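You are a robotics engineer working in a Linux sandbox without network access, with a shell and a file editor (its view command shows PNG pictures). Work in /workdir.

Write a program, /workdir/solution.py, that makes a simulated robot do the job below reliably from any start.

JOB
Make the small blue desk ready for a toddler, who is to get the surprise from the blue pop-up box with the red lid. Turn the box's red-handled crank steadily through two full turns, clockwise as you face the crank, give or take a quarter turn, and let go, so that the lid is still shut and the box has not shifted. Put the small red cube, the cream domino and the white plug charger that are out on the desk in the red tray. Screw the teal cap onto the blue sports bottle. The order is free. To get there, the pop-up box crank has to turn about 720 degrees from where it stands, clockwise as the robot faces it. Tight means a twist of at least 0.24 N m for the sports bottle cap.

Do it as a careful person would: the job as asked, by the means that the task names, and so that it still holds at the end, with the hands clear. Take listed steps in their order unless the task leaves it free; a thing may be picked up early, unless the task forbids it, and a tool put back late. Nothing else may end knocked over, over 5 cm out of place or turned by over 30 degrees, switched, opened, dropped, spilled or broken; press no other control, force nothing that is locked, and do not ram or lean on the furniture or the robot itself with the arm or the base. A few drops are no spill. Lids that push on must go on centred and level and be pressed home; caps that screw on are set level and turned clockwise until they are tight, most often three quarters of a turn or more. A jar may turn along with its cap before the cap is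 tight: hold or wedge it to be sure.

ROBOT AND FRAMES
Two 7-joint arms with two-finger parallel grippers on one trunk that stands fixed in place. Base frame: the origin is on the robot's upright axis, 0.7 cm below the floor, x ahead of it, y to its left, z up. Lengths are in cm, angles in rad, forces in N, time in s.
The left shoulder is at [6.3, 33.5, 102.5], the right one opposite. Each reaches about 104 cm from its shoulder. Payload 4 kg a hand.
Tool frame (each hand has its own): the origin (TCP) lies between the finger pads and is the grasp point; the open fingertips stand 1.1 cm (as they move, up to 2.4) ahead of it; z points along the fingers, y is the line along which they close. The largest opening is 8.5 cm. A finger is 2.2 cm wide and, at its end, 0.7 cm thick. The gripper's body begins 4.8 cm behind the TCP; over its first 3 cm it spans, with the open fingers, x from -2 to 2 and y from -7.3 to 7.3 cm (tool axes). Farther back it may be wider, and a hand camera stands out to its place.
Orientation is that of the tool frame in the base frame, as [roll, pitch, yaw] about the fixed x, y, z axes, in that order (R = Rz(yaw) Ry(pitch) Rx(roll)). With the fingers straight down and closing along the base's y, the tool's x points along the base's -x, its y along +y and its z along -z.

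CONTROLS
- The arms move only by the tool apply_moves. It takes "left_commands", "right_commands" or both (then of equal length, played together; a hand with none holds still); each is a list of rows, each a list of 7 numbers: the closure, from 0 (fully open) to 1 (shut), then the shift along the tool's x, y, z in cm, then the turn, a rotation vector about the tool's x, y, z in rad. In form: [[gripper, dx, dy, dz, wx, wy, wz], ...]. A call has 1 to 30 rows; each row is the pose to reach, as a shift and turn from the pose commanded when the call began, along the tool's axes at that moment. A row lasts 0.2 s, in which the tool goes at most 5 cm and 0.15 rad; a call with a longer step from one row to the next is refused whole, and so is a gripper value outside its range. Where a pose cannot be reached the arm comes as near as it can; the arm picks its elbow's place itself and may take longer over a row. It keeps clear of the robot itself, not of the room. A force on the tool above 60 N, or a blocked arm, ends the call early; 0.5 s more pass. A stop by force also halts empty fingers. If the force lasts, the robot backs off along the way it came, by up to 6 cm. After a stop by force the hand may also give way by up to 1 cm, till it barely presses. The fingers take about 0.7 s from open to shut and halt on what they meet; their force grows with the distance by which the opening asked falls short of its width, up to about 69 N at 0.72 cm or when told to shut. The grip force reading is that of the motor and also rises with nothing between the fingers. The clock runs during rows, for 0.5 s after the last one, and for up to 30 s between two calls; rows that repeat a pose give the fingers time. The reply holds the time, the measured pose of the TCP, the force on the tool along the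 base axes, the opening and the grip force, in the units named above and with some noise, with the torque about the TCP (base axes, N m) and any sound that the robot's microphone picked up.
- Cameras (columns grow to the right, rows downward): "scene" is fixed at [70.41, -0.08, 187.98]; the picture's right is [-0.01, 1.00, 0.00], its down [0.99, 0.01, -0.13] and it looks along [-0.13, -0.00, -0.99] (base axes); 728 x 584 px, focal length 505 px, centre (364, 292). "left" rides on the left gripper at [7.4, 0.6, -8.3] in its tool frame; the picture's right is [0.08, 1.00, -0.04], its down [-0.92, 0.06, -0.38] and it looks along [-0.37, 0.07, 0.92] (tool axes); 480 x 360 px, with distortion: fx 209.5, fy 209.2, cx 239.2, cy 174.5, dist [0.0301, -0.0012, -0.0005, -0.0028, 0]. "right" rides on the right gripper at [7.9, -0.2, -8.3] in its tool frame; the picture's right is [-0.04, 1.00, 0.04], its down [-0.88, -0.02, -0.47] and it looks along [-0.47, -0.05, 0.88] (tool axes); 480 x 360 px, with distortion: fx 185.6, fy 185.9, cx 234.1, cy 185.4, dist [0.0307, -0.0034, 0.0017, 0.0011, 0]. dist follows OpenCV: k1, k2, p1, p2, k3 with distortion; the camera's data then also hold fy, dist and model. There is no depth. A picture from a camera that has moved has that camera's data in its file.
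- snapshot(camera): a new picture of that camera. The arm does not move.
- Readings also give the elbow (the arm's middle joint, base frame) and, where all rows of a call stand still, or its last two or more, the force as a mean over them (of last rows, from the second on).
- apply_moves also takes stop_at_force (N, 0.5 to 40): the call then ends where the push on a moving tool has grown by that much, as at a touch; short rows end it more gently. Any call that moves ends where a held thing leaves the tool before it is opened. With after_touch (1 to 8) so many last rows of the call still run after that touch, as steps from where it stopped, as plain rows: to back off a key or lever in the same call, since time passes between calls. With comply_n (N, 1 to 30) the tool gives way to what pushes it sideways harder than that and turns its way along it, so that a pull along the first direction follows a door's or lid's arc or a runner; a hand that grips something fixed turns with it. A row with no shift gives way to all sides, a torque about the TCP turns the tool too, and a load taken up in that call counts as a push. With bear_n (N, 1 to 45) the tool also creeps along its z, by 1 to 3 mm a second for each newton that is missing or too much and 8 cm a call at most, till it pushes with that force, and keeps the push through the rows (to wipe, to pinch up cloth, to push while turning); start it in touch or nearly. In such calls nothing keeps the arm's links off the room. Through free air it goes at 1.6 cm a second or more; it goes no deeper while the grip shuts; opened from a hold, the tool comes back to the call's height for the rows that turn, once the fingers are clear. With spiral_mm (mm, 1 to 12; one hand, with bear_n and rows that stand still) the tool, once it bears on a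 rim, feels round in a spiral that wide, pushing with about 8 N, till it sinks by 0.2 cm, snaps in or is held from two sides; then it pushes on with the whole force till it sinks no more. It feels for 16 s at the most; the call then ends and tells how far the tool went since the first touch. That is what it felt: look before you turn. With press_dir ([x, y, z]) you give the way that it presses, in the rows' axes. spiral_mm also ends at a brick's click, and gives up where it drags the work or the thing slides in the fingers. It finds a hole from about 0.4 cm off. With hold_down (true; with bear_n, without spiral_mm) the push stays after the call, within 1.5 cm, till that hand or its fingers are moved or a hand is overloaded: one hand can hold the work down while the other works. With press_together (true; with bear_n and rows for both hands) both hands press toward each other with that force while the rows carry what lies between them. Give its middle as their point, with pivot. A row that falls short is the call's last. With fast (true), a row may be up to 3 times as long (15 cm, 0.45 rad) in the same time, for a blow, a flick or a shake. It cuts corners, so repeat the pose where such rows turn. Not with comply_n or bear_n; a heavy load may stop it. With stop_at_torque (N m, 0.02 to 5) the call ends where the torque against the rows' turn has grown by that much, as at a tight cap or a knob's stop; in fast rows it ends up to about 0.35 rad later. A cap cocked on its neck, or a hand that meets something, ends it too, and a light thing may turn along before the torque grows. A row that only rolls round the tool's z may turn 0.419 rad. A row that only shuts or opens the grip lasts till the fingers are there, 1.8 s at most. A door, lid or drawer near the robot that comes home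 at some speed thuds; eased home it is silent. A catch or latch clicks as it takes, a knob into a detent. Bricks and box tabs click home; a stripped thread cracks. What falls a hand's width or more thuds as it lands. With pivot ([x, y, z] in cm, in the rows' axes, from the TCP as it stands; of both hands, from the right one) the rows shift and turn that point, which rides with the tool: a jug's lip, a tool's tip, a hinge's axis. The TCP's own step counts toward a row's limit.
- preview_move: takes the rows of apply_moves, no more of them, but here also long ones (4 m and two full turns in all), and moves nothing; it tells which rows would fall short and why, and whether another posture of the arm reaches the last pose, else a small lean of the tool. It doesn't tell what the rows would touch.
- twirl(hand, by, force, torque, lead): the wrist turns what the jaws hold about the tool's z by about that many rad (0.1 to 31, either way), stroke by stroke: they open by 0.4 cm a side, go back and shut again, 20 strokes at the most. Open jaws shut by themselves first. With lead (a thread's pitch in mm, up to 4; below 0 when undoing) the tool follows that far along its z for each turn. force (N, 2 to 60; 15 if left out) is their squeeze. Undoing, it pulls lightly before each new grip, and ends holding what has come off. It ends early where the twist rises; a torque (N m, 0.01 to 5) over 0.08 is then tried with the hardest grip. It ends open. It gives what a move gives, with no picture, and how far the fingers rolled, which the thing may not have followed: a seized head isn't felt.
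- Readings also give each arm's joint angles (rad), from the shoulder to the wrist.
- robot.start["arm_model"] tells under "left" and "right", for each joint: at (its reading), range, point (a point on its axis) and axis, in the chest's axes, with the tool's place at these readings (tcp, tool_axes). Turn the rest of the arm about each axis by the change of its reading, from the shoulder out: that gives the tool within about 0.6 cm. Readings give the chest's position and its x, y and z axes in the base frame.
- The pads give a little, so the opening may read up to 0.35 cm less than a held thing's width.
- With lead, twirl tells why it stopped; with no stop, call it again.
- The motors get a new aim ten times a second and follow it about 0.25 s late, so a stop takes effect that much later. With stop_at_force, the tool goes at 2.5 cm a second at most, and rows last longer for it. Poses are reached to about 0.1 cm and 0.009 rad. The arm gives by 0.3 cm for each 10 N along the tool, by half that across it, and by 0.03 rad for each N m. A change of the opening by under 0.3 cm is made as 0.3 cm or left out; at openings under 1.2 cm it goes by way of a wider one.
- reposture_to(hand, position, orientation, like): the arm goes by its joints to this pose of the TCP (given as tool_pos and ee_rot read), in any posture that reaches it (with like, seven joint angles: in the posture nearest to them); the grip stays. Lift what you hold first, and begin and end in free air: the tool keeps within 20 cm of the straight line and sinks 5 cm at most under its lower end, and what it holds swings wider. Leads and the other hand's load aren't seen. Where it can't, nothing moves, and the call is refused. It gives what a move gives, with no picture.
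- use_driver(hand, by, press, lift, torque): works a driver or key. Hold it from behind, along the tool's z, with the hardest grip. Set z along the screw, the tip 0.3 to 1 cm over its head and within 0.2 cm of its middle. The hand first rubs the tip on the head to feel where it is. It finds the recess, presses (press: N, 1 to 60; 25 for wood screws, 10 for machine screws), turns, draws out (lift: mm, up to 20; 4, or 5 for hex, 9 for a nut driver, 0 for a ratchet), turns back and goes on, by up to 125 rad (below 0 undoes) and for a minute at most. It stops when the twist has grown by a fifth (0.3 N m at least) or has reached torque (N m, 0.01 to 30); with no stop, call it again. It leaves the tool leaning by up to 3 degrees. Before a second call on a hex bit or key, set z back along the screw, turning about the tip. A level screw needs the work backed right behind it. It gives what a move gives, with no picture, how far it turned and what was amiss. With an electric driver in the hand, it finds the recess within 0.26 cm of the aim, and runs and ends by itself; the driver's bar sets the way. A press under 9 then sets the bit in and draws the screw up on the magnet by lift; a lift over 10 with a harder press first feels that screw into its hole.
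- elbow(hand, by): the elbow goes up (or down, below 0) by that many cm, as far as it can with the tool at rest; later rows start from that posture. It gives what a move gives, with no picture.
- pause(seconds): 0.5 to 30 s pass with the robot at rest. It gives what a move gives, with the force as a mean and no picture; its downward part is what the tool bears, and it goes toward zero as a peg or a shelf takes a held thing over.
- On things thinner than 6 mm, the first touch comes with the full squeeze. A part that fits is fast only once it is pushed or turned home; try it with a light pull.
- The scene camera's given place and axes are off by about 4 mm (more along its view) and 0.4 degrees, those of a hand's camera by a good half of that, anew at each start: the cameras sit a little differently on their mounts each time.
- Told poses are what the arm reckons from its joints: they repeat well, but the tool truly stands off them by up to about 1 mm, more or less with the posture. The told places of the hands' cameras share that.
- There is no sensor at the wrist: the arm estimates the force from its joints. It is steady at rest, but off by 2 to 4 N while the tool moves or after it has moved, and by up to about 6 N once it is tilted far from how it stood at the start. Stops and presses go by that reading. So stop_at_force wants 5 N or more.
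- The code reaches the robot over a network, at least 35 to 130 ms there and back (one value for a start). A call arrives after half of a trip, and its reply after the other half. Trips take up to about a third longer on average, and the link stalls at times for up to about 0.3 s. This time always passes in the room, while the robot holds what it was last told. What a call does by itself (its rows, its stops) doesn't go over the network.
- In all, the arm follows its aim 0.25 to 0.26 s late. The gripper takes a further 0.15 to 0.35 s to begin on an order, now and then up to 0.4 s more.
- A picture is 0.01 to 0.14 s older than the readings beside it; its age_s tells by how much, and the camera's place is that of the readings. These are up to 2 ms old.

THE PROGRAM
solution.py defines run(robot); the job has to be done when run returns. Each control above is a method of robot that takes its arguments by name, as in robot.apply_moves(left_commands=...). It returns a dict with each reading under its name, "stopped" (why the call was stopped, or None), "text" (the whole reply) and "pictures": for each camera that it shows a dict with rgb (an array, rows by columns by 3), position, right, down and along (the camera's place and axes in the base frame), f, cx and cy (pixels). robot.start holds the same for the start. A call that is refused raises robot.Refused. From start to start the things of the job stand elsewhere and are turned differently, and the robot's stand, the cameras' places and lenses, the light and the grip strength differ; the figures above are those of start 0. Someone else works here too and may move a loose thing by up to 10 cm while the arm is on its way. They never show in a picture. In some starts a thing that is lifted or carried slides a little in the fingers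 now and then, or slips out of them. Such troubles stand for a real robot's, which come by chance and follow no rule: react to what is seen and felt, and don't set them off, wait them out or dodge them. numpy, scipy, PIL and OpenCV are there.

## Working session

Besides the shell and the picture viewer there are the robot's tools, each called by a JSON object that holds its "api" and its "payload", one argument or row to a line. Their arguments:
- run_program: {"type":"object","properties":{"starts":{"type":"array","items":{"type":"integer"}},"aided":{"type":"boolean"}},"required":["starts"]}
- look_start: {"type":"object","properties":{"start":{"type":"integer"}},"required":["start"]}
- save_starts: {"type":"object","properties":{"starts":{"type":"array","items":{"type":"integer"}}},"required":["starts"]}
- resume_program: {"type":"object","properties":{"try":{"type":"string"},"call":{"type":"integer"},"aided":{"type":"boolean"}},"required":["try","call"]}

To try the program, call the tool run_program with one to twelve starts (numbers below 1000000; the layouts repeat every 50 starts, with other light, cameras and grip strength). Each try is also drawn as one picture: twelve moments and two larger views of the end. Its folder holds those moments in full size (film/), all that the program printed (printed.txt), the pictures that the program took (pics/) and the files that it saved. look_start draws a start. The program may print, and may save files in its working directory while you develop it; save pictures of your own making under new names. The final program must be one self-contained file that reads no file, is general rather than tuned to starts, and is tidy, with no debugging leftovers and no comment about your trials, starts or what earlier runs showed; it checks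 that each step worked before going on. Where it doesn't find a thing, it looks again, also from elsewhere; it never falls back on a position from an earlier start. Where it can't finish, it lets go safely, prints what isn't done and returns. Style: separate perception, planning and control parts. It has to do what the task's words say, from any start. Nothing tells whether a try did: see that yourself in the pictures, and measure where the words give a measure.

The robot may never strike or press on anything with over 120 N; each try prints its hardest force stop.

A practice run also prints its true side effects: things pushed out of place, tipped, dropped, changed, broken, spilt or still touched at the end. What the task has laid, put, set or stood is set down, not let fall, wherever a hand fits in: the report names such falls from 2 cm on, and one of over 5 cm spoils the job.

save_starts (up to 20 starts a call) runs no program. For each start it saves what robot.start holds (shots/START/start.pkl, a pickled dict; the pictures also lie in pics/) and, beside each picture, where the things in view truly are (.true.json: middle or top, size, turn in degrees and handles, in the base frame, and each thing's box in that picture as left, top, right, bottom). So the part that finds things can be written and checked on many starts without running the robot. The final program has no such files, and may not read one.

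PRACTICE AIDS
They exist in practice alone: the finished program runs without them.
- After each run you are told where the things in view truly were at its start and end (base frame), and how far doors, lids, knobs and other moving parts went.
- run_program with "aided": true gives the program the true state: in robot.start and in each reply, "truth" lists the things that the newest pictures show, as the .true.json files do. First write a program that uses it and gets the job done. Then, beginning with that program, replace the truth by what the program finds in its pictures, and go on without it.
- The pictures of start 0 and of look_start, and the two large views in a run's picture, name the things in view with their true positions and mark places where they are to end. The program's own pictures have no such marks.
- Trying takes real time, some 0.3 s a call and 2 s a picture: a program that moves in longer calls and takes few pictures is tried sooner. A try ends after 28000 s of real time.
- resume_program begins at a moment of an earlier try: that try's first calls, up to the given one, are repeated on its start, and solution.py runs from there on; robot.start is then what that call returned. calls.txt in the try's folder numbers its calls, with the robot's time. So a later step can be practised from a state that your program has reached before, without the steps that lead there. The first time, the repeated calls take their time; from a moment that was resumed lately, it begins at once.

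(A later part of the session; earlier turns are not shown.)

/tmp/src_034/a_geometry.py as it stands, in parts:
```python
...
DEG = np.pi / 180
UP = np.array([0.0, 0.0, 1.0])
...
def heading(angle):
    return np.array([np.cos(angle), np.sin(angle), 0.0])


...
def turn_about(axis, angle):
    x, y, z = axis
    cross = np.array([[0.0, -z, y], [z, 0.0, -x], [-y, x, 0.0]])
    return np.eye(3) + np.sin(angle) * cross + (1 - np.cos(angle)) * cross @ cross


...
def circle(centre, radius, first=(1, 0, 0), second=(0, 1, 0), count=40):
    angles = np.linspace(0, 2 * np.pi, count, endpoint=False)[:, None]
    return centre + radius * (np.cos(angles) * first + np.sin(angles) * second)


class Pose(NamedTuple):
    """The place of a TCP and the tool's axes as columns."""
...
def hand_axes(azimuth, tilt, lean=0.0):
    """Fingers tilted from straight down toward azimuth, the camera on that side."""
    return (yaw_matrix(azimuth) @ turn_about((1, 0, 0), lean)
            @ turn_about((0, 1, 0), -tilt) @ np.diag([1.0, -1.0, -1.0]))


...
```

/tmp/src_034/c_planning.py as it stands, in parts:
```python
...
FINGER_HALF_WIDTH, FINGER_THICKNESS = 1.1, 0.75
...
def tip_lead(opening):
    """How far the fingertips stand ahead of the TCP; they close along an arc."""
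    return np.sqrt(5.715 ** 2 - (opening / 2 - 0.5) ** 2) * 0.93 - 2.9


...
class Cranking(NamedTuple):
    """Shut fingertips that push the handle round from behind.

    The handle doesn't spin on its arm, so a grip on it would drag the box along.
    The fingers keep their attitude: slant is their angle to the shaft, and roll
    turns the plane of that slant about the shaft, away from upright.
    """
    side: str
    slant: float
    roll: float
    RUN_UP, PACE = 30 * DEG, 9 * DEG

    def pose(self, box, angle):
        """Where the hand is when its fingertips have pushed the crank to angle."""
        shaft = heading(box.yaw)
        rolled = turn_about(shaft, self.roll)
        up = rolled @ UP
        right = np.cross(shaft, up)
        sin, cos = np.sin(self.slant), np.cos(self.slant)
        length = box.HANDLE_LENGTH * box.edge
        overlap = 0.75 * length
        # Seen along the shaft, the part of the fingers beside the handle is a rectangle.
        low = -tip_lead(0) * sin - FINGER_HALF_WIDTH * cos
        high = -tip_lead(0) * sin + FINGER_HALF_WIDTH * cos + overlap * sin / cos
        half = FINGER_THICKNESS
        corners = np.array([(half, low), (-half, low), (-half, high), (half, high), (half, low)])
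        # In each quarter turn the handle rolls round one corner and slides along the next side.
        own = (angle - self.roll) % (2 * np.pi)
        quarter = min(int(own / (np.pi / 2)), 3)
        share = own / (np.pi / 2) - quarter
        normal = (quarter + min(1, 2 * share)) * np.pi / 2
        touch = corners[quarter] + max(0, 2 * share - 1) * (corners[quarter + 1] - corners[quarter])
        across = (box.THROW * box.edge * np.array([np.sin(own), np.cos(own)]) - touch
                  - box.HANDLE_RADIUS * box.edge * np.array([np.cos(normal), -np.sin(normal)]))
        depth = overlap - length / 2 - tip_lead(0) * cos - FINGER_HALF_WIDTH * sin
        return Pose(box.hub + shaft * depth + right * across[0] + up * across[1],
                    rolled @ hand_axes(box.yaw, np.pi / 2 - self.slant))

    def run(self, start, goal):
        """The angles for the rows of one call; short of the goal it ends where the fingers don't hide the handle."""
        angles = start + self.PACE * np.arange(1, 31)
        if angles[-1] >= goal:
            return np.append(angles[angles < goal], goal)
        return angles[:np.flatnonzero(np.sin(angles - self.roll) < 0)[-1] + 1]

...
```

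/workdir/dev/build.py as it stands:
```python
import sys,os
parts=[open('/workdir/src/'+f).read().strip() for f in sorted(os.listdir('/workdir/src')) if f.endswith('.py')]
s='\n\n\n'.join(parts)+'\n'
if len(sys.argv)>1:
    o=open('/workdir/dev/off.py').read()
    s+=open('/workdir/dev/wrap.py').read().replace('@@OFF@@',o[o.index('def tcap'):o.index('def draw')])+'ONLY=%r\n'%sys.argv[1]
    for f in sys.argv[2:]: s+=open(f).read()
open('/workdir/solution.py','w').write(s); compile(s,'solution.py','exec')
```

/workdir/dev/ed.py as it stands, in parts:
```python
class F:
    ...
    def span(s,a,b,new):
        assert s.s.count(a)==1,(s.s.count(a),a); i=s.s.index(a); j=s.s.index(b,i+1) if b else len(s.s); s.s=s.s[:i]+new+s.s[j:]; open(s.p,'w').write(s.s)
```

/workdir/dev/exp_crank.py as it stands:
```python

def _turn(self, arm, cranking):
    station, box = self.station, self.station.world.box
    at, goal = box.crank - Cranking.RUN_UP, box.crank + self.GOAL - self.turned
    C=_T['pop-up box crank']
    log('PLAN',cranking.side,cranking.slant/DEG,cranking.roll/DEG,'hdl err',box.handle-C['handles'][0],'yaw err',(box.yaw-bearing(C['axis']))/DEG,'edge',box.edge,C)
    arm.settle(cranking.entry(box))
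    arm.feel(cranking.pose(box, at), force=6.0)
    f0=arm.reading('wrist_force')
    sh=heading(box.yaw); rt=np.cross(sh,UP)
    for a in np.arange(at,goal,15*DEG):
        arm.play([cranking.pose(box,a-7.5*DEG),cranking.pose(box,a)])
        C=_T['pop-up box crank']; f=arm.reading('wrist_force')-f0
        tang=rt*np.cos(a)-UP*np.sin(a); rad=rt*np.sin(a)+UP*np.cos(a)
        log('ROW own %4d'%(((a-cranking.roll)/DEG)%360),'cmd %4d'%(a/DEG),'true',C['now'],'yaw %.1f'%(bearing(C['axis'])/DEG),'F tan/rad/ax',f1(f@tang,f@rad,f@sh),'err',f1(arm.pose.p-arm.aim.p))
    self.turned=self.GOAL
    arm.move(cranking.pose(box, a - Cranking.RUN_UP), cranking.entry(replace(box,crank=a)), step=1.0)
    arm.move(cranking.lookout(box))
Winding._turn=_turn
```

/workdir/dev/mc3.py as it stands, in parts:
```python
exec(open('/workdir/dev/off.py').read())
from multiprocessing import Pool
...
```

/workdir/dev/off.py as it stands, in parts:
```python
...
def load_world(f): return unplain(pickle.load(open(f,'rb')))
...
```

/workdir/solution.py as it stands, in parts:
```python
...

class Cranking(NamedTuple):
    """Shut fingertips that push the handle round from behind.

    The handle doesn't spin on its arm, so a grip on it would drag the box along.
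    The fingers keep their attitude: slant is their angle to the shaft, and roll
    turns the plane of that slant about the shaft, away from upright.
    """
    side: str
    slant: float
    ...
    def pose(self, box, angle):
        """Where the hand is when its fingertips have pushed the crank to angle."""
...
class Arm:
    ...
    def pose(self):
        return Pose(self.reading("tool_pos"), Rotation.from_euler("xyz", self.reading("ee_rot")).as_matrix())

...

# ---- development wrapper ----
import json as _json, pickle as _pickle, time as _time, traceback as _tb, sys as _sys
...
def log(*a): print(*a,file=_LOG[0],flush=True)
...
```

```bash
cd /workdir && grep -E "PLAN|ROW" runs/035_start22/log.txt | head -53 | cut -c1-330; echo; grep -E "PLAN|ROW" runs/035_start33/log.txt | head -30| cut -c1-130; echo;  grep -E "PLAN|ROW" runs/035_start112/log.txt | head -30| cut -c1-130
```

```text
PLAN left 29.999999999999996 -62.50000000000001 hdl err [-0.04 -0.01  0.  ] yaw err -0.20197554818583713 edge 12.260944403297069 {'name': 'pop-up box crank', 'centre': [51.7, -28.5, 78.9], 'handles': [[51.0, -28.4, 79.7]], 'moves': 'turns', 'axis': [1.0, -0.06, 0.0], 'pivot': [54.2, -28.6, 76.3], 'now': 0.0, 'shut_open': [0.0, 3
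ROW own   33 cmd  -28 true -0.0 yaw -3.4 F tan/rad/ax 1.1 -0.1 -1.4 err 0.0 -0.0 0.0
ROW own   48 cmd  -13 true -0.0 yaw -3.4 F tan/rad/ax -0.4 0.5 -0.9 err 0.0 0.0 -0.0
ROW own   63 cmd    1 true -0.0 yaw -3.4 F tan/rad/ax -0.9 0.9 -0.5 err 0.1 -0.0 0.0
ROW own   78 cmd   16 true 11.7 yaw -2.9 F tan/rad/ax -1.8 0.5 0.3 err 0.1 0.1 0.0
ROW own   93 cmd   31 true 25.8 yaw -2.9 F tan/rad/ax 0.9 0.4 1.3 err 0.0 0.0 0.0
ROW own  108 cmd   46 true 38.8 yaw -2.9 F tan/rad/ax -1.0 1.1 0.8 err 0.1 0.1 0.0
ROW own  123 cmd   61 true 53.8 yaw -2.9 F tan/rad/ax -1.6 1.6 -0.3 err 0.0 0.0 0.0
ROW own  138 cmd   76 true 74.5 yaw -2.9 F tan/rad/ax -2.2 0.4 0.4 err 0.1 0.1 0.0
ROW own  153 cmd   91 true 97.8 yaw -2.9 F tan/rad/ax -1.8 -0.2 -0.6 err -0.0 -0.1 0.1
ROW own  168 cmd  106 true 114.0 yaw -2.9 F tan/rad/ax -1.6 -0.1 0.7 err 0.0 0.0 0.0
ROW own  183 cmd  121 true 126.4 yaw -2.9 F tan/rad/ax -2.3 0.7 1.4 err 0.0 -0.0 -0.0
ROW own  198 cmd  136 true 134.6 yaw -3.4 F tan/rad/ax -3.0 1.4 -0.1 err -0.0 0.0 -0.1
ROW own  213 cmd  151 true 149.4 yaw -3.4 F tan/rad/ax -3.7 -1.2 -0.8 err -0.0 0.0 -0.0
ROW own  228 cmd  166 true 167.5 yaw -3.4 F tan/rad/ax -2.2 -1.3 -0.5 err 0.0 0.0 -0.0
ROW own  243 cmd  181 true 180.7 yaw -3.4 F tan/rad/ax -2.0 -0.9 -0.4 err -0.0 -0.0 -0.0
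ROW own  258 cmd  196 true 194.5 yaw -3.4 F tan/rad/ax -1.4 -0.7 -1.1 err -0.0 0.0 -0.1
ROW own  273 cmd  211 true 208.1 yaw -4.0 F tan/rad/ax -1.9 -1.6 -1.3 err 0.0 -0.0 -0.0
ROW own  288 cmd  226 true 222.5 yaw -4.0 F tan/rad/ax -1.0 -2.2 -3.0 err -0.0 0.1 -0.1
ROW own  303 cmd  241 true 238.8 yaw -4.0 F tan/rad/ax -1.5 -1.8 -1.6 err 0.0 0.0 -0.1
ROW own  318 cmd  256 true 259.2 yaw -4.0 F tan/rad/ax -3.3 -2.3 -2.0 err -0.0 -0.0 -0.1
ROW own  333 cmd  271 true 284.4 yaw -6.9 F tan/rad/ax -2.5 -4.9 -0.8 err -0.0 -0.0 -0.1
ROW own  348 cmd  286 true 305.5 yaw -8.6 F tan/rad/ax -1.1 -1.2 -0.7 err 0.1 0.1 -0.0
ROW own    3 cmd  301 true 318.4 yaw -8.6 F tan/rad/ax -2.6 -1.2 -2.9 err 0.0 0.0 -0.1
ROW own   18 cmd  316 true 328.4 yaw -8.0 F tan/rad/ax -0.9 1.2 -0.5 err 0.1 0.1 0.0
ROW own   33 cmd  331 true 342.1 yaw -8.0 F tan/rad/ax -1.3 -1.6 -0.6 err 0.0 0.1 -0.1
ROW own   48 cmd  346 true 358.1 yaw -8.0 F tan/rad/ax -1.9 -0.3 0.6 err 0.1 0.1 0.1
ROW own   63 cmd  361 true 372.7 yaw -8.0 F tan/rad/ax -2.0 0.7 0.4 err 0.1 0.0 -0.0
ROW own   78 cmd  376 true 386.5 yaw -8.0 F tan/rad/ax -1.2 -0.6 0.5 err 0.0 -0.0 -0.0
ROW own   93 cmd  391 true 391.0 yaw -8.0 F tan/rad/ax 0.0 1.3 0.2 err -0.0 -0.1 0.0
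ROW own  108 cmd  406 true 404.2 yaw -8.0 F tan/rad/ax -2.2 0.2 0.5 err 0.1 0.1 -0.1
ROW own  123 cmd  421 true 418.5 yaw -8.0 F tan/rad/ax -2.1 1.6 -0.8 err 0.0 0.0 0.1
ROW own  138 cmd  436 true 438.5 yaw -8.0 F tan/rad/ax 0.3 0.7 -0.4 err 0.0 -0.1 0.0
ROW own  153 cmd  451 true 447.9 yaw -8.0 F tan/rad/ax -2.1 0.8 0.9 err -0.0 -0.1 0.2
ROW own  168 cmd  466 true 462.5 yaw -8.0 F tan/rad/ax -1.7 0.9 -0.7 err -0.1 -0.1 0.0
ROW own  183 cmd  481 true 462.9 yaw -8.0 F tan/rad/ax 1.3 1.4 0.1 err -0.0 0.0 0.0
ROW own  198 cmd  496 true 462.9 yaw -8.0 F tan/rad/ax -0.1 0.8 -0.4 err 0.0 -0.0 0.1
ROW own  213 cmd  511 true 462.9 yaw -8.0 F tan/rad/ax -1.7 0.0 -0.8 err 0.1 0.0 0.0
ROW own  228 cmd  526 true 462.9 yaw -8.0 F tan/rad/ax -2.2 -0.3 0.2 err 0.1 -0.1 0.1
ROW own  243 cmd  541 true 462.9 yaw -8.0 F tan/rad/ax -1.6 -0.0 -0.8 err -0.0 0.0 0.0
ROW own  258 cmd  556 true 462.9 yaw -8.0 F tan/rad/ax -0.8 -1.2 -0.6 err -0.0 -0.0 0.1
ROW own  273 cmd  571 true 462.9 yaw -8.0 F tan/rad/ax -2.8 -2.0 0.9 err 0.0 -0.0 0.0
ROW own  288 cmd  586 true 462.9 yaw -8.0 F tan/rad/ax -1.0 -2.0 0.9 err -0.0 -0.0 0.0
ROW own  303 cmd  601 true 462.9 yaw -8.0 F tan/rad/ax 0.3 -1.6 -1.0 err -0.0 -0.0 -0.0
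ROW own  318 cmd  616 true 462.9 yaw -8.0 F tan/rad/ax 0.6 -1.8 0.0 err 0.0 0.0 -0.0
ROW own  333 cmd  631 true 463.0 yaw -8.0 F tan/rad/ax 0.6 -1.4 -1.6 err 0.0 0.0 -0.0
ROW own  348 cmd  646 true 463.0 yaw -8.0 F tan/rad/ax 0.0 -1.1 0.5 err 0.0 -0.0 -0.0
ROW own    3 cmd  661 true 463.0 yaw -8.0 F tan/rad/ax 0.3 -0.9 0.1 err 0.0 0.0 0.0
ROW own   18 cmd  676 true 463.0 yaw -8.0 F tan/rad/ax 1.2 -1.2 -1.3 err 0.1 -0.0 -0.0
ROW own   33 cmd  691 true 463.0 yaw -8.0 F tan/rad/ax 2.6 -0.0 -1.1 err -0.0 -0.0 -0.0
ROW own   48 cmd  706 true 463.0 yaw -8.0 F tan/rad/ax 1.0 -0.4 -1.2 err 0.0 -0.0 -0.0
ROW own   63 cmd  721 true 463.0 yaw -8.0 F tan/rad/ax 0.8 0.6 0.9 err -0.0 -0.0 0.0

PLAN left 29.999999999999996 -50.0 hdl err [ 0.07 -0.1   0.07] yaw err 0.0012387925899243078 edge 11.810834928072428 {'name': 'pop
ROW own   17 cmd  -32 true 0.0 yaw -5.8 F tan/rad/ax 0.4 0.1 0.8 err 0.0 0.0 -0.1
ROW own   32 cmd  -17 true 0.0 yaw -5.8 F tan/rad/ax 0.4 0.4 0.5 err 0.1 0.1 -0.1
ROW own   47 cmd   -2 true 0.0 yaw -5.8 F tan/rad/ax -0.3 0.3 0.5 err -0.0 0.1 -0.1
ROW own   62 cmd   12 true 15.3 yaw -5.8 F tan/rad/ax -0.1 0.9 -0.6 err -0.0 0.0 -0.1
ROW own   77 cmd   27 true 30.2 yaw -5.8 F tan/rad/ax -0.6 0.6 -0.3 err 0.0 -0.0 -0.1
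ROW own   92 cmd   42 true 42.7 yaw -5.8 F tan/rad/ax -1.4 0.3 -0.1 err -0.0 0.0 -0.1
ROW own  107 cmd   57 true 55.2 yaw -5.8 F tan/rad/ax -1.8 1.8 -0.0 err 0.1 0.0 -0.1
ROW own  122 cmd   72 true 70.9 yaw -5.8 F tan/rad/ax -1.4 0.1 0.9 err 0.0 0.1 -0.2
ROW own  137 cmd   87 true 90.5 yaw -5.8 F tan/rad/ax -1.3 -0.5 1.1 err 0.0 0.1 -0.2
ROW own  152 cmd  102 true 112.6 yaw -5.8 F tan/rad/ax -0.8 0.1 -0.1 err 0.0 0.1 -0.1
ROW own  167 cmd  117 true 126.3 yaw -5.8 F tan/rad/ax -0.8 -0.0 0.4 err 0.0 0.1 -0.1
ROW own  182 cmd  132 true 136.8 yaw -5.8 F tan/rad/ax -0.3 -1.2 -0.2 err 0.0 0.0 -0.1
ROW own  197 cmd  147 true 145.0 yaw -5.8 F tan/rad/ax -0.5 -0.7 -0.3 err 0.0 0.1 -0.2
ROW own  212 cmd  162 true 161.3 yaw -5.8 F tan/rad/ax -0.6 -0.4 -1.2 err 0.0 0.2 -0.1
ROW own  227 cmd  177 true 175.9 yaw -5.8 F tan/rad/ax -1.0 -0.4 -1.1 err 0.0 0.1 -0.1
ROW own  242 cmd  192 true 192.6 yaw -5.8 F tan/rad/ax -1.2 -0.9 -0.4 err 0.0 0.1 -0.1
ROW own  257 cmd  207 true 206.8 yaw -5.8 F tan/rad/ax -1.2 -0.3 -0.4 err 0.0 0.1 -0.1
ROW own  272 cmd  222 true 221.4 yaw -5.8 F tan/rad/ax -0.3 0.6 -0.1 err 0.0 0.1 -0.1
ROW own  287 cmd  237 true 235.7 yaw -5.8 F tan/rad/ax -0.6 0.1 -1.4 err -0.0 0.1 -0.1
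ROW own  302 cmd  252 true 252.9 yaw -5.8 F tan/rad/ax -0.8 0.1 -0.6 err 0.1 0.1 -0.1
ROW own  317 cmd  267 true 273.0 yaw -6.3 F tan/rad/ax 0.3 -2.2 -0.9 err -0.0 0.1 -0.1
ROW own  332 cmd  282 true 297.2 yaw -6.3 F tan/rad/ax -0.1 1.1 1.2 err -0.1 0.0 -0.1
ROW own  347 cmd  297 true 311.6 yaw -6.3 F tan/rad/ax -0.3 0.5 1.5 err 0.0 0.0 -0.1
ROW own    2 cmd  312 true 319.5 yaw -6.3 F tan/rad/ax 1.2 -0.2 1.5 err -0.0 0.0 -0.1
ROW own   17 cmd  327 true 330.8 yaw -6.3 F tan/rad/ax 0.8 0.3 1.5 err -0.0 -0.0 -0.1
ROW own   32 cmd  342 true 348.1 yaw -6.3 F tan/rad/ax 1.2 0.7 0.8 err 0.1 0.1 -0.1
ROW own   47 cmd  357 true 361.2 yaw -6.3 F tan/rad/ax 0.0 0.2 0.7 err -0.0 0.1 -0.1
ROW own   62 cmd  372 true 377.1 yaw -6.3 F tan/rad/ax 0.2 -0.3 -0.8 err 0.0 0.1 -0.1
ROW own   77 cmd  387 true 391.9 yaw -6.3 F tan/rad/ax 0.1 0.5 -0.6 err 0.1 -0.0 -0.1

PLAN left 29.999999999999996 50.0 hdl err [-0.1  -0.06 -0.05] yaw err 0.3346942644423952 edge 11.892963113165516 {'name': 'pop-up 
ROW own  273 cmd  -36 true 0.0 yaw 0.0 F tan/rad/ax -0.1 0.8 2.2 err 0.0 -0.1 -0.0
ROW own  288 cmd  -21 true 0.0 yaw 0.0 F tan/rad/ax -0.0 0.7 1.1 err 0.1 -0.0 -0.0
ROW own  303 cmd   -6 true 0.2 yaw 0.0 F tan/rad/ax -0.3 2.2 2.1 err 0.1 -0.1 -0.0
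ROW own  318 cmd    8 true 22.6 yaw 0.0 F tan/rad/ax -1.4 2.5 1.0 err 0.1 -0.0 -0.0
ROW own  333 cmd   23 true 38.7 yaw 0.0 F tan/rad/ax -2.1 0.4 1.8 err 0.0 0.0 0.0
ROW own  348 cmd   38 true 52.2 yaw 0.0 F tan/rad/ax -0.6 0.4 1.4 err 0.0 -0.0 -0.0
ROW own    3 cmd   53 true 54.7 yaw 0.0 F tan/rad/ax -0.9 1.0 2.2 err 0.1 -0.0 -0.1
ROW own   18 cmd   68 true 62.3 yaw 0.0 F tan/rad/ax -1.2 0.5 0.5 err 0.1 -0.0 0.0
ROW own   33 cmd   83 true 74.8 yaw 0.0 F tan/rad/ax -2.3 -0.9 0.7 err 0.0 -0.0 -0.0
ROW own   48 cmd   98 true 89.4 yaw 0.0 F tan/rad/ax -2.0 -0.5 1.9 err 0.0 -0.0 -0.0
ROW own   63 cmd  113 true 108.6 yaw 0.0 F tan/rad/ax -2.8 -1.5 2.0 err 0.0 0.0 -0.1
ROW own   78 cmd  128 true 120.0 yaw 0.0 F tan/rad/ax -2.8 -1.6 2.2 err 0.1 -0.1 -0.1
ROW own   93 cmd  143 true 129.5 yaw 0.0 F tan/rad/ax -1.4 -1.5 3.0 err 0.1 -0.1 -0.0
ROW own  108 cmd  158 true 141.8 yaw 0.0 F tan/rad/ax -2.4 -1.2 1.9 err 0.0 -0.0 -0.0
ROW own  123 cmd  173 true 158.3 yaw 0.0 F tan/rad/ax -2.4 -1.8 0.3 err 0.0 -0.1 -0.0
ROW own  138 cmd  188 true 181.0 yaw 0.0 F tan/rad/ax -1.4 -2.6 1.3 err 0.0 -0.0 -0.1
ROW own  153 cmd  203 true 206.2 yaw 0.0 F tan/rad/ax -0.1 -2.6 -0.1 err 0.0 -0.0 -0.0
ROW own  168 cmd  218 true 221.9 yaw 0.0 F tan/rad/ax 0.9 -1.3 0.4 err 0.0 0.0 -0.0
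ROW own  183 cmd  233 true 235.7 yaw 0.0 F tan/rad/ax 1.2 -0.4 1.2 err 0.0 0.0 -0.0
ROW own  198 cmd  248 true 248.2 yaw 0.0 F tan/rad/ax 0.9 -0.0 0.1 err 0.1 -0.0 -0.0
ROW own  213 cmd  263 true 261.6 yaw 0.0 F tan/rad/ax 1.6 -0.5 -1.8 err 0.0 -0.1 -0.0
ROW own  228 cmd  278 true 280.2 yaw 0.0 F tan/rad/ax 1.0 0.0 -0.4 err 0.1 0.0 -0.0
ROW own  243 cmd  293 true 298.7 yaw 0.0 F tan/rad/ax 0.1 -1.2 0.6 err 0.0 0.0 0.0
ROW own  258 cmd  308 true 313.9 yaw 0.0 F tan/rad/ax 0.7 -0.3 0.4 err 0.0 -0.0 -0.0
ROW own  273 cmd  323 true 328.2 yaw 0.0 F tan/rad/ax 0.9 0.4 -0.3 err 0.0 -0.0 -0.0
ROW own  288 cmd  338 true 344.1 yaw 0.0 F tan/rad/ax 0.1 2.6 1.0 err -0.0 -0.0 -0.0
ROW own  303 cmd  353 true 360.1 yaw 0.0 F tan/rad/ax 0.6 2.6 1.0 err 0.0 -0.0 -0.1
ROW own  318 cmd  368 true 383.6 yaw 0.0 F tan/rad/ax -0.4 0.9 2.0 err 0.0 -0.0 0.0
ROW own  333 cmd  383 true 399.5 yaw 0.0 F tan/rad/ax -2.2 1.6 1.3 err -0.0 -0.0 0.0
```

```bash
cd /workdir && grep -n -A32 "^class Box" src/a_geometry.py; grep -n -A32 "^def fit_box" src/b_perception.py; cat > /tmp/x1.py <<'E'
exec(open('/workdir/dev/off.py').read())
import re
im=np.full((900,900,3),255,np.uint8)
def px(p): return (int(450+p[0]*120),int(400-p[1]*120))
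for g in range(-3,4):
    cv2.line(im,px((g,-4)),px((g,4)),(225,225,225)); cv2.line(im,px((-4,g)),px((4,g)),(225,225,225))
for r,col in zip(sys.argv[1:],((255,0,0),(0,150,0),(0,0,255),(200,0,200),(0,150,150))):
    src=open(f'/workdir/runs/{r}/solution.py').read(); G={}; exec(src[:src.index('# ---- development')],G)
    L=open(f'/workdir/runs/{r}/log.txt').read().split('\n')
    P=[l for l in L if l.startswith('PLAN')][0].split(); ck=G['Cranking'](P[1],float(P[2])*DEG,float(P[3])*DEG)
    box=load_world(sorted(glob.glob(f'/workdir/runs/{r}/world*'))[0]).box
    sh=heading(box.yaw); up=turn_about(sh,ck.roll)@UP; rt=np.cross(sh,up)
    for l in [l for l in L if l.startswith('ROW')][3:51]:
        w=l.split(); a=(float(w[4])+.5)*DEG; t=float(w[6])*DEG
        d=replace(box,crank=t).handle-ck.pose(box,a).p
        cv2.circle(im,px((d@rt,d@up)),3,col,-1); cv2.putText(im,w[2],px((d@rt+.05,d@up)),0,.35,col)
    for a in np.arange(0,360,2)*DEG:
        d=replace(box,crank=a).handle-ck.pose(box,a).p; cv2.circle(im,px((d@rt,d@up)),1,(0,0,0),-1)
cv2.imwrite('/workdir/v/x1.png',im)
E
python3 /tmp/x1.py 035_start33 035_start112
```

```text
295:def fit_box(views, box, spread, reach):
296-    """The box with its lid and handle fitted to the views, the fit's support and the views' shifts."""
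297-    def make(v):
298-        return PopUpBox(v[:3], *v[3:])
299-
300-    values, support, shifts = fit_outline(
301-        views, "red", lambda v: [make(v).lid.corners(), make(v).handle_corners()],
302-        [*box.lid_top, box.edge, box.yaw, box.crank], spread, reach)
303-    return make(values), support, shifts
304-
305-
306-def find_crank(views, box):
307-    """The crank's angle, or None if its handle isn't to be seen."""
308-    angles, scores = np.arange(-180, 180, 4) * DEG, []
309-    for angle in angles:
310-        turned = replace(box, crank=angle)
311-        points = np.vstack([turned.handle + (turned.handle_corners() - turned.handle) * k for k in (0.4, 0.9)])
312-        scores.append(np.mean([view.sees(points, [box.body.grown(0.3)])
313-                               * (view.sample(view.mask("red"), view.project(points)) - 0.4)
314-                               * np.clip(view.sample(view.shade("red"), view.project(points)), 0.25, 0.5)
315-                               for view in views]))
316-    return angles[np.argmax(scores)] if max(scores) > 0.03 else None
317-
318-
319-def is_lid_red(views, points):
320-    """Which points are red in two views and at least reddish in the third, where a sheen may pale them."""
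321-    votes = np.sum([coloured([view], "red", points)[0] for view in views], axis=0)
322-    return (votes > 1) & coloured(views, "reddish", points)[0]
323-
324-
325-def wide_red_patches(views):
326-    """The widest red patches on which the views agree, each at the height where it is widest."""
327-    area = Solid(np.array([65.0, rough_desk_middle(views[0])[1], 0.0]), (70, 100, 0))
```

View /workdir/v/x1.png

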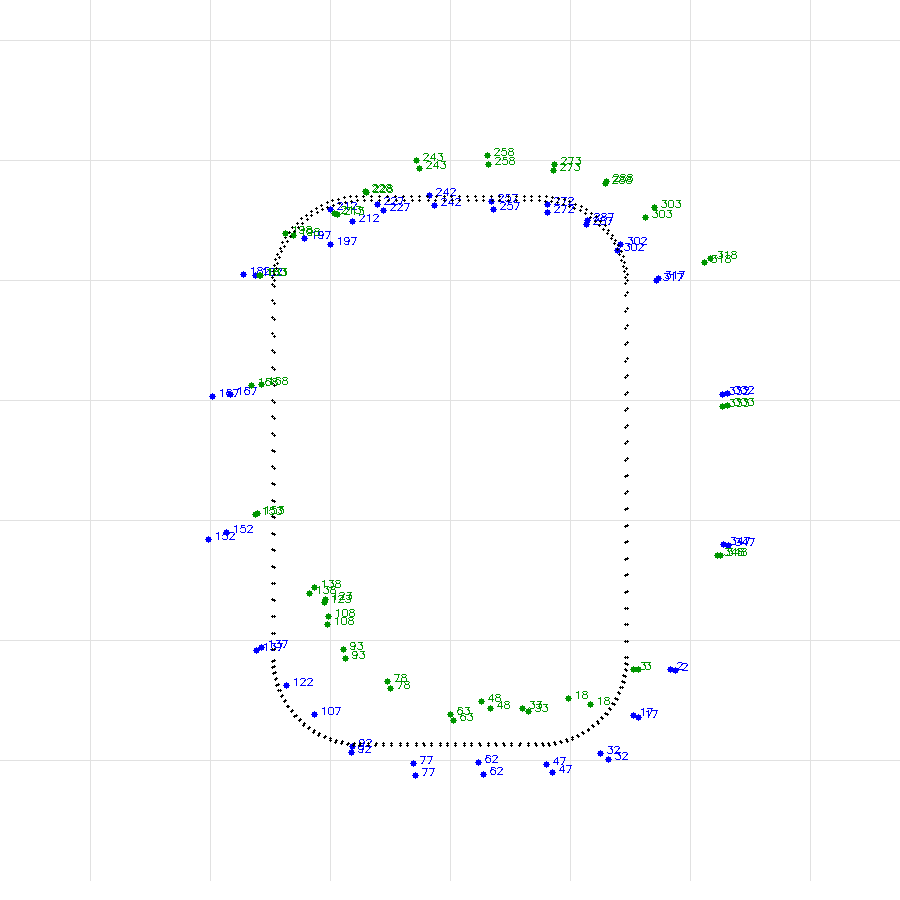

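```bash
cd /workdir && grep -n -A40 "^class PopUpBox" src/*.py | cut -d- -f3- | head -60; cat > /tmp/x2.py <<'E'
import numpy as np
D=np.pi/180; T=3.3; RH=.72
# finger section (handle-centre outline = section + RH), centred
def section(half,tipw,lo,hi,ch):
    return np.array([(tipw,lo),(-tipw,lo),(-half,lo+.9),(-half,hi-ch),(-half+.45,hi),(half-.45,hi),(half,hi-ch),(half,lo+.9)])
def dist(P,q):
    A=P; B=np.roll(P,-1,0); d=B-A
    t=np.clip(((q-A)*d).sum(1)/(d*d).sum(1),0,1); C=A+t[:,None]*d; v=q-C; n=np.linalg.norm(v,axis=1); i=n.argmin()
    inside=((d[:,0]*(q-A)[:,1]-d[:,1]*(q-A)[:,0])<0).all()
    return (-n[i] if inside else n[i]), v[i]/n[i]
def rect(half,slide,lead,rad=RH):
    e=rad-RH
    c=np.array([(half-e,-1.55+e),(-half+e,-1.55+e),(-half+e,1.55-e),(half-e,1.55-e),(half-e,-1.55+e)])
    def f(own):
        o=(own+lead*D)%(2*np.pi); q=min(int(o/(np.pi/2)),3); s=o/(np.pi/2)-q; k=slide/90
        nrm=(q+min(1,s/(1-k)))*np.pi/2; touch=c[q]+max(0,(s-1+k)/k)*(c[q+1]-c[q])
        return T*np.array([np.sin(own),np.cos(own)])-touch-rad*np.array([np.cos(nrm),-np.sin(nrm)])
    return f
def circ(R,lead):
    return lambda own:T*np.array([np.sin(own),np.cos(own)])-R*np.array([np.cos(own+lead*D),-np.sin(own+lead*D)])
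def sim(f,off,P):
    th=-20*D; leads=[]; dev=[]; far=0
    for own in np.arange(-40,365,3)*D:
        c=f(own)+off; touched=False
        for _ in range(200):
            d,n=dist(P,T*np.array([np.sin(th),np.cos(th)])-c)
            if d>=RH: break
            th+=.4*D; touched=True
        if own>=0:
            if touched: leads.append((np.arctan2(-n[1],n[0])-th+np.pi)%(2*np.pi)-np.pi)
            dev.append(th-own)
        far=max(far,np.linalg.norm(P+c,axis=1).max())
    return min(leads)/D,max(leads)/D,min(dev)/D,max(dev)/D,far
rng=np.random.default_rng(0)
cases=[(np.zeros(2),section(1.33,1.0,-1.55,1.55,.7))]+[(rng.normal(0,.17,2),section(1.33,rng.uniform(.75,1.2),-1.55,1.55+rng.normal(0,.1),rng.uniform(.4,.9))) for _ in range(10)]
for name,f in [('now',rect(.75,45,0)),('w45',rect(1.3,45,0)),('w30+10',rect(1.3,30,10)),('w30+15',rect(1.3,30,15)),('round1.3 30+10',rect(1.3,30,10,1.3)),('round1.3 30+5',rect(1.3,30,5,1.3)),('c15',circ(2.25,15)),('c25',circ(2.25,25)),('c30',circ(2.25,30)),('c35',circ(2.25,35))]:
    r=np.array([sim(f,*c) for c in cases])
    print('%-16s nominal lead %4.0f..%3.0f dev %3.0f..%3.0f far %.1f | worst lead %4.0f..%3.0f dev %3.0f..%3.0f'%(name,*r[0],r[:,0].min(),r[:,1].max(),r[:,2].min(),r[:,3].max()))
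E
python3 /tmp/x2.py
```

```text
src/a_geometry.py:262:class PopUpBox:
    """A cubic toy whose x runs along the crank's shaft, away from the crank.

    Its parts are given as shares of its edge. The crank's angle counts
    clockwise from upright, as one faces the crank.
    """
    lid_top: np.ndarray
    edge: float
    yaw: float
    crank: float = 0.0
    HEIGHT, LID_WIDTH, LID_THICKNESS = 1.04, 1.03, 0.03
    SHAFT_HEIGHT, THROW = 0.54, 0.27
    HANDLE_OUT, HANDLE_LENGTH, HANDLE_RADIUS = 0.25, 0.23, 0.06

    @property
    def body(self):
        width, height = self.LID_WIDTH * self.edge, self.HEIGHT * self.edge
        return Solid(self.lid_top - UP * height, (width, width, height), self.yaw)

    def part(self, foot, size):
        return Solid(self.body.to_base(np.multiply(foot, self.edge)),
                     tuple(np.multiply(size, self.edge)), self.yaw)

    @property
    def lid(self):
        return self.part((0, 0, self.HEIGHT - self.LID_THICKNESS),
                         (self.LID_WIDTH, self.LID_WIDTH, self.LID_THICKNESS))

    @property
    def latch(self):
        return self.part((0, 0.57, 0.99), (0.23, 0.14, 0.06))

    @property
    def hub(self):
        """The middle of the circle on which the handle's middle runs."""
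        return self.part((-0.5 - self.HANDLE_OUT, 0, self.SHAFT_HEIGHT), (0, 0, 0)).foot

    @property
    def handle(self):
        return self.hub + turn_about(heading(self.yaw), self.crank) @ UP * self.THROW * self.edge

now              nominal lead  -10.. 51 dev   0.. 11 far 6.9 | worst lead  -21.. 68 dev  -7.. 15
w45              nominal lead    7.. 54 dev  -7..  1 far 7.1 | worst lead  -11.. 61 dev -11..  9
w30+10           nominal lead    9.. 64 dev  -8..  1 far 7.3 | worst lead  -14.. 73 dev -12..  9
w30+15           nominal lead   12.. 70 dev  -9..  1 far 7.4 | worst lead   -9.. 78 dev -29..  9
round1.3 30+10   nominal lead    2.. 47 dev  -3..  2 far 6.8 | worst lead   -9.. 59 dev  -7..  9
round1.3 30+5    nominal lead   -2.. 42 dev  -2..  2 far 6.7 | worst lead  -11.. 53 dev  -7..  9
c15              nominal lead  -15.. 38 dev  -4..  6 far 6.3 | worst lead  -27.. 50 dev  -8.. 12
c25              nominal lead   -7.. 47 dev  -4..  6 far 6.6 | worst lead  -18.. 60 dev  -8.. 12
c30              nominal lead   -3.. 53 dev  -4..  6 far 6.7 | worst lead  -15.. 65 dev  -9.. 13
c35              nominal lead    2.. 58 dev  -4..  6 far 6.8 | worst lead   -9.. 70 dev -10.. 13
```

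```bash
cd /workdir && cat dev/ed.py && python3 - <<'E'
exec(open('/workdir/dev/ed.py').read())
e=F('c')
e.r('''    turns the plane of that slant about the shaft, away from upright.
    """
    side: str
    slant: float
    roll: float
    RUN_UP, PACE = 30 * DEG, 9 * DEG
''','''    turns the plane of that slant about the shaft, away from upright. They push
    a little inward, which offsets the outward drag of their friction.
    """
    side: str
    slant: float
    roll: float
    RUN_UP, PACE, INWARD = 30 * DEG, 9 * DEG, 28 * DEG
''')
e.span('''        up = rolled @ UP
''','''    def run(self, start, goal):''','''        sin, cos = np.sin(self.slant), np.cos(self.slant)
        length = box.HANDLE_LENGTH * box.edge
        overlap = 0.75 * length
        # Seen along the shaft, the part of the fingers beside the handle is about round.
        radius = FINGER_HALF_WIDTH * cos + overlap / 2 * sin / cos
        middle = rolled @ UP * (overlap / 2 * sin / cos - tip_lead(0) * sin)
        push = turn_about(shaft, angle + np.pi / 2 + self.INWARD) @ UP
        behind = replace(box, crank=angle).handle - push * (radius + box.HANDLE_RADIUS * box.edge)
        depth = overlap - length / 2 - tip_lead(0) * cos - FINGER_HALF_WIDTH * sin
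        return Pose(behind - middle + shaft * depth, rolled @ hand_axes(box.yaw, np.pi / 2 - self.slant))

''')
E
sed -n '/^class Cranking/,/def lap/p' src/c_planning.py
```

```text
class F:
    def __init__(s,k):
        import glob; s.p=glob.glob('/workdir/src/'+k+'_*.py')[0] if len(k)==1 else k; s.s=open(s.p).read()
    def r(s,a,b):
        assert s.s.count(a)==1,(s.s.count(a),a); s.s=s.s.replace(a,b); open(s.p,'w').write(s.s)
    def span(s,a,b,new):
        assert s.s.count(a)==1,(s.s.count(a),a); i=s.s.index(a); j=s.s.index(b,i+1) if b else len(s.s); s.s=s.s[:i]+new+s.s[j:]; open(s.p,'w').write(s.s)
class Cranking(NamedTuple):
    """Shut fingertips that push the handle round from behind.

    The handle doesn't spin on its arm, so a grip on it would drag the box along.
    The fingers keep their attitude: slant is their angle to the shaft, and roll
    turns the plane of that slant about the shaft, away from upright. They push
    a little inward, which offsets the outward drag of their friction.
    """
    side: str
    slant: float
    roll: float
    RUN_UP, PACE, INWARD = 30 * DEG, 9 * DEG, 28 * DEG

    def pose(self, box, angle):
        """Where the hand is when its fingertips have pushed the crank to angle."""
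        shaft = heading(box.yaw)
        rolled = turn_about(shaft, self.roll)
        sin, cos = np.sin(self.slant), np.cos(self.slant)
        length = box.HANDLE_LENGTH * box.edge
        overlap = 0.75 * length
        # Seen along the shaft, the part of the fingers beside the handle is about round.
        radius = FINGER_HALF_WIDTH * cos + overlap / 2 * sin / cos
        middle = rolled @ UP * (overlap / 2 * sin / cos - tip_lead(0) * sin)
        push = turn_about(shaft, angle + np.pi / 2 + self.INWARD) @ UP
        behind = replace(box, crank=angle).handle - push * (radius + box.HANDLE_RADIUS * box.edge)
        depth = overlap - length / 2 - tip_lead(0) * cos - FINGER_HALF_WIDTH * sin
        return Pose(behind - middle + shaft * depth, rolled @ hand_axes(box.yaw, np.pi / 2 - self.slant))

    def run(self, start, goal):
        """The angles for the rows of one call; short of the goal it ends where the fingers don't hide the handle."""
        angles = start + self.PACE * np.arange(1, 31)
        if angles[-1] >= goal:
            return np.append(angles[angles < goal], goal)
        return angles[:np.flatnonzero(np.sin(angles - self.roll) < 0)[-1] + 1]

    def lap(self, box):
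```

```bash
cd /workdir && echo 'Winding.is_done=lambda s:s.turned>6' >> dev/exp_crank.py && python3 dev/build.py w dev/exp_crank.py
```

```text
(no output)
```

{"api": "run_program", "payload": {
  "starts": [22,33,108],
  "aided": true
}}

```text
start 22: the program ran to its end; ended at 131 s after 85 calls; force stops 0; side effects: none; picture: runs/036_start22/film.png
truly, at the start (base frame, cm): pop-up box crank middle [51.6, -28.5, 78.9], turned to 0.0 degrees (shut 0.0, open 360.0); cube block middle [68.3, -37.4, 70.9], turned 37.0 degrees; domino tray middle [61.0, -8.7, 70.6], turned 8.0 degrees; domino middle [71.1, 1.8, 69.9], turned -173.0 degrees; domino tray top [61.0, -8.7, 69.9], turned 8.0 degrees; plug charger middle [73.0, 6.1, 70.6], turned -6.0 degrees; sports bottle middle [72.6, -54.8, 81.5], turned 120.0 degrees; pop-up box lid middle [60.4, -28.8, 82.4], turned to 0.5 degrees (shut 0.0, open 115.0)
truly, at the end (base frame, cm): pop-up box crank middle [52.0, -27.7, 78.8], turned to 709.0 degrees (shut 0.0, open 360.0); cube block middle [68.3, -37.4, 70.9], turned 37.0 degrees; domino tray middle [61.0, -8.7, 70.6], turned 8.0 degrees; domino middle [71.1, 1.8, 69.9], turned -173.0 degrees; domino tray top [61.0, -8.7, 69.9], turned 8.0 degrees; plug charger middle [73.0, 6.1, 70.6], turned -6.0 degrees; sports bottle middle [72.6, -54.8, 81.6], turned 120.0 degrees
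truly, parts that move: pop-up box crank turns from 0 (shut) to 360 (open) degrees: 0 at the start, 0 to 709 on the way, 709 at the end; pop-up box lid turns from 0 (shut) to 115 (open) degrees: 0.5 at the start, 0 to 0.5 on the way, 0 at the end; small desk drawer slides from 0 (shut) to 291 (open) mm: 0 at the start, 0 to 0 on the way, 0 at the end; pop-up box frog slides from 0 (shut) to 97 (open) mm: 1.5 at the start, 1 to 1.5 on the way, 1 at the end
Not done: putting the domino in the tray; putting the charger in the tray; putting the cube in the tray; screwing the cap onto the bottle.

start 33: the program ran to its end; ended at 131 s after 86 calls; force stops 0; side effects: none; picture: runs/036_start33/film.png
truly, at the start (base frame, cm): pop-up box crank middle [53.0, -16.4, 75.2], turned to 0.0 degrees (shut 0.0, open 360.0); cube block middle [89.6, -11.5, 67.5], turned -21.0 degrees; domino tray middle [66.7, -3.4, 67.3], turned -8.0 degrees; domino middle [68.8, 16.1, 66.5], turned -31.0 degrees; domino tray top [66.7, -3.4, 66.5], turned -8.0 degrees; plug charger middle [57.7, 14.7, 67.2], turned -3.0 degrees; sports bottle middle [74.9, -24.7, 77.9], turned 115.0 degrees; pop-up box lid middle [61.4, -17.1, 78.7], turned to 0.5 degrees (shut 0.0, open 115.0); sports bottle cap middle [56.7, -35.8, 68.6], turned -96.0 degrees; pop-up box middle [61.4, -17.3, 72.3], turned 174.0 degrees
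truly, at the end (base frame, cm): pop-up box crank middle [53.2, -16.4, 75.2], turned to 722.4 degrees (shut 0.0, open 360.0); cube block middle [89.6, -11.5, 67.5], turned -21.0 degrees; domino tray middle [66.7, -3.4, 67.3], turned -8.0 degrees; domino middle [68.8, 16.1, 66.5], turned -31.0 degrees; domino tray top [66.7, -3.4, 66.5], turned -8.0 degrees; plug charger middle [57.7, 14.7, 67.2], turned -3.0 degrees; sports bottle middle [74.9, -24.7, 77.9], turned 115.0 degrees
truly, parts that move: pop-up box crank turns from 0 (shut) to 360 (open) degrees: 0 at the start, 0 to 722.4 on the way, 722.4 at the end; pop-up box lid turns from 0 (shut) to 115 (open) degrees: 0.5 at the start, 0 to 0.5 on the way, 0 at the end; small desk drawer slides from 0 (shut) to 281 (open) mm: 0 at the start, 0 to 0 on the way, 0 at the end; pop-up box frog slides from 0 (shut) to 94 (open) mm: 1.5 at the start, 1 to 1.5 on the way, 1 at the end
Not done: putting the domino in the tray; putting the charger in the tray; putting the cube in the tray; screwing the cap onto the bottle.

start 108: the program ran to its end; ended at 128 s after 86 calls; force stops 0; side effects: none; picture: runs/036_start108/film.png
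truly, at the start (base frame, cm): pop-up box crank middle [48.9, -19.7, 86.9], turned to 0.0 degrees (shut 0.0, open 360.0); cube block middle [61.8, -3.6, 78.2], turned 5.0 degrees; domino tray middle [78.2, -8.7, 77.9], turned 151.0 degrees; domino middle [66.3, 18.1, 77.0], turned -115.0 degrees; domino tray top [78.2, -8.7, 77.0], turned 151.0 degrees; plug charger middle [58.2, 18.7, 77.9], turned 104.0 degrees; sports bottle middle [87.5, -45.0, 90.3], turned -44.0 degrees; pop-up box lid middle [58.6, -19.4, 90.9], turned to 0.5 degrees (shut 0.0, open 115.0)
truly, at the end (base frame, cm): pop-up box crank middle [49.0, -19.7, 86.9], turned to 721.6 degrees (shut 0.0, open 360.0); cube block middle [61.8, -3.6, 78.2], turned 5.0 degrees; domino tray middle [78.2, -8.7, 77.9], turned 151.0 degrees; domino middle [66.3, 18.1, 77.0], turned -115.0 degrees; domino tray top [78.2, -8.7, 77.0], turned 151.0 degrees; plug charger middle [58.2, 18.7, 77.9], turned 104.0 degrees; sports bottle middle [87.5, -45.0, 90.3], turned -44.0 degrees; pop-up box lid middle [58.7, -19.3, 90.8], turned to 0.1 degrees (shut 0.0, open 115.0); sports bottle cap middle [55.6, -41.3, 79.5], turned -89.0 degrees; pop-up box middle [58.7, -19.5, 83.5], turned -179.0 degrees
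truly, parts that move: pop-up box crank turns from 0 (shut) to 360 (open) degrees: 0 at the start, 0 to 721.6 on the way, 721.6 at the end; pop-up box lid turns from 0 (shut) to 115 (open) degrees: 0.5 at the start, 0 to 0.5 on the way, 0.1 at the end; small desk drawer slides from 0 (shut) to 321 (open) mm: 0 at the start, 0 to 0 on the way, 0 at the end; pop-up box frog slides from 0 (shut) to 107 (open) mm: 1.7 at the start, 1.1 to 1.7 on the way, 1.2 at the end
Not done: putting the domino in the tray; putting the charger in the tray; putting the cube in the tray; screwing the cap onto the bottle.
```

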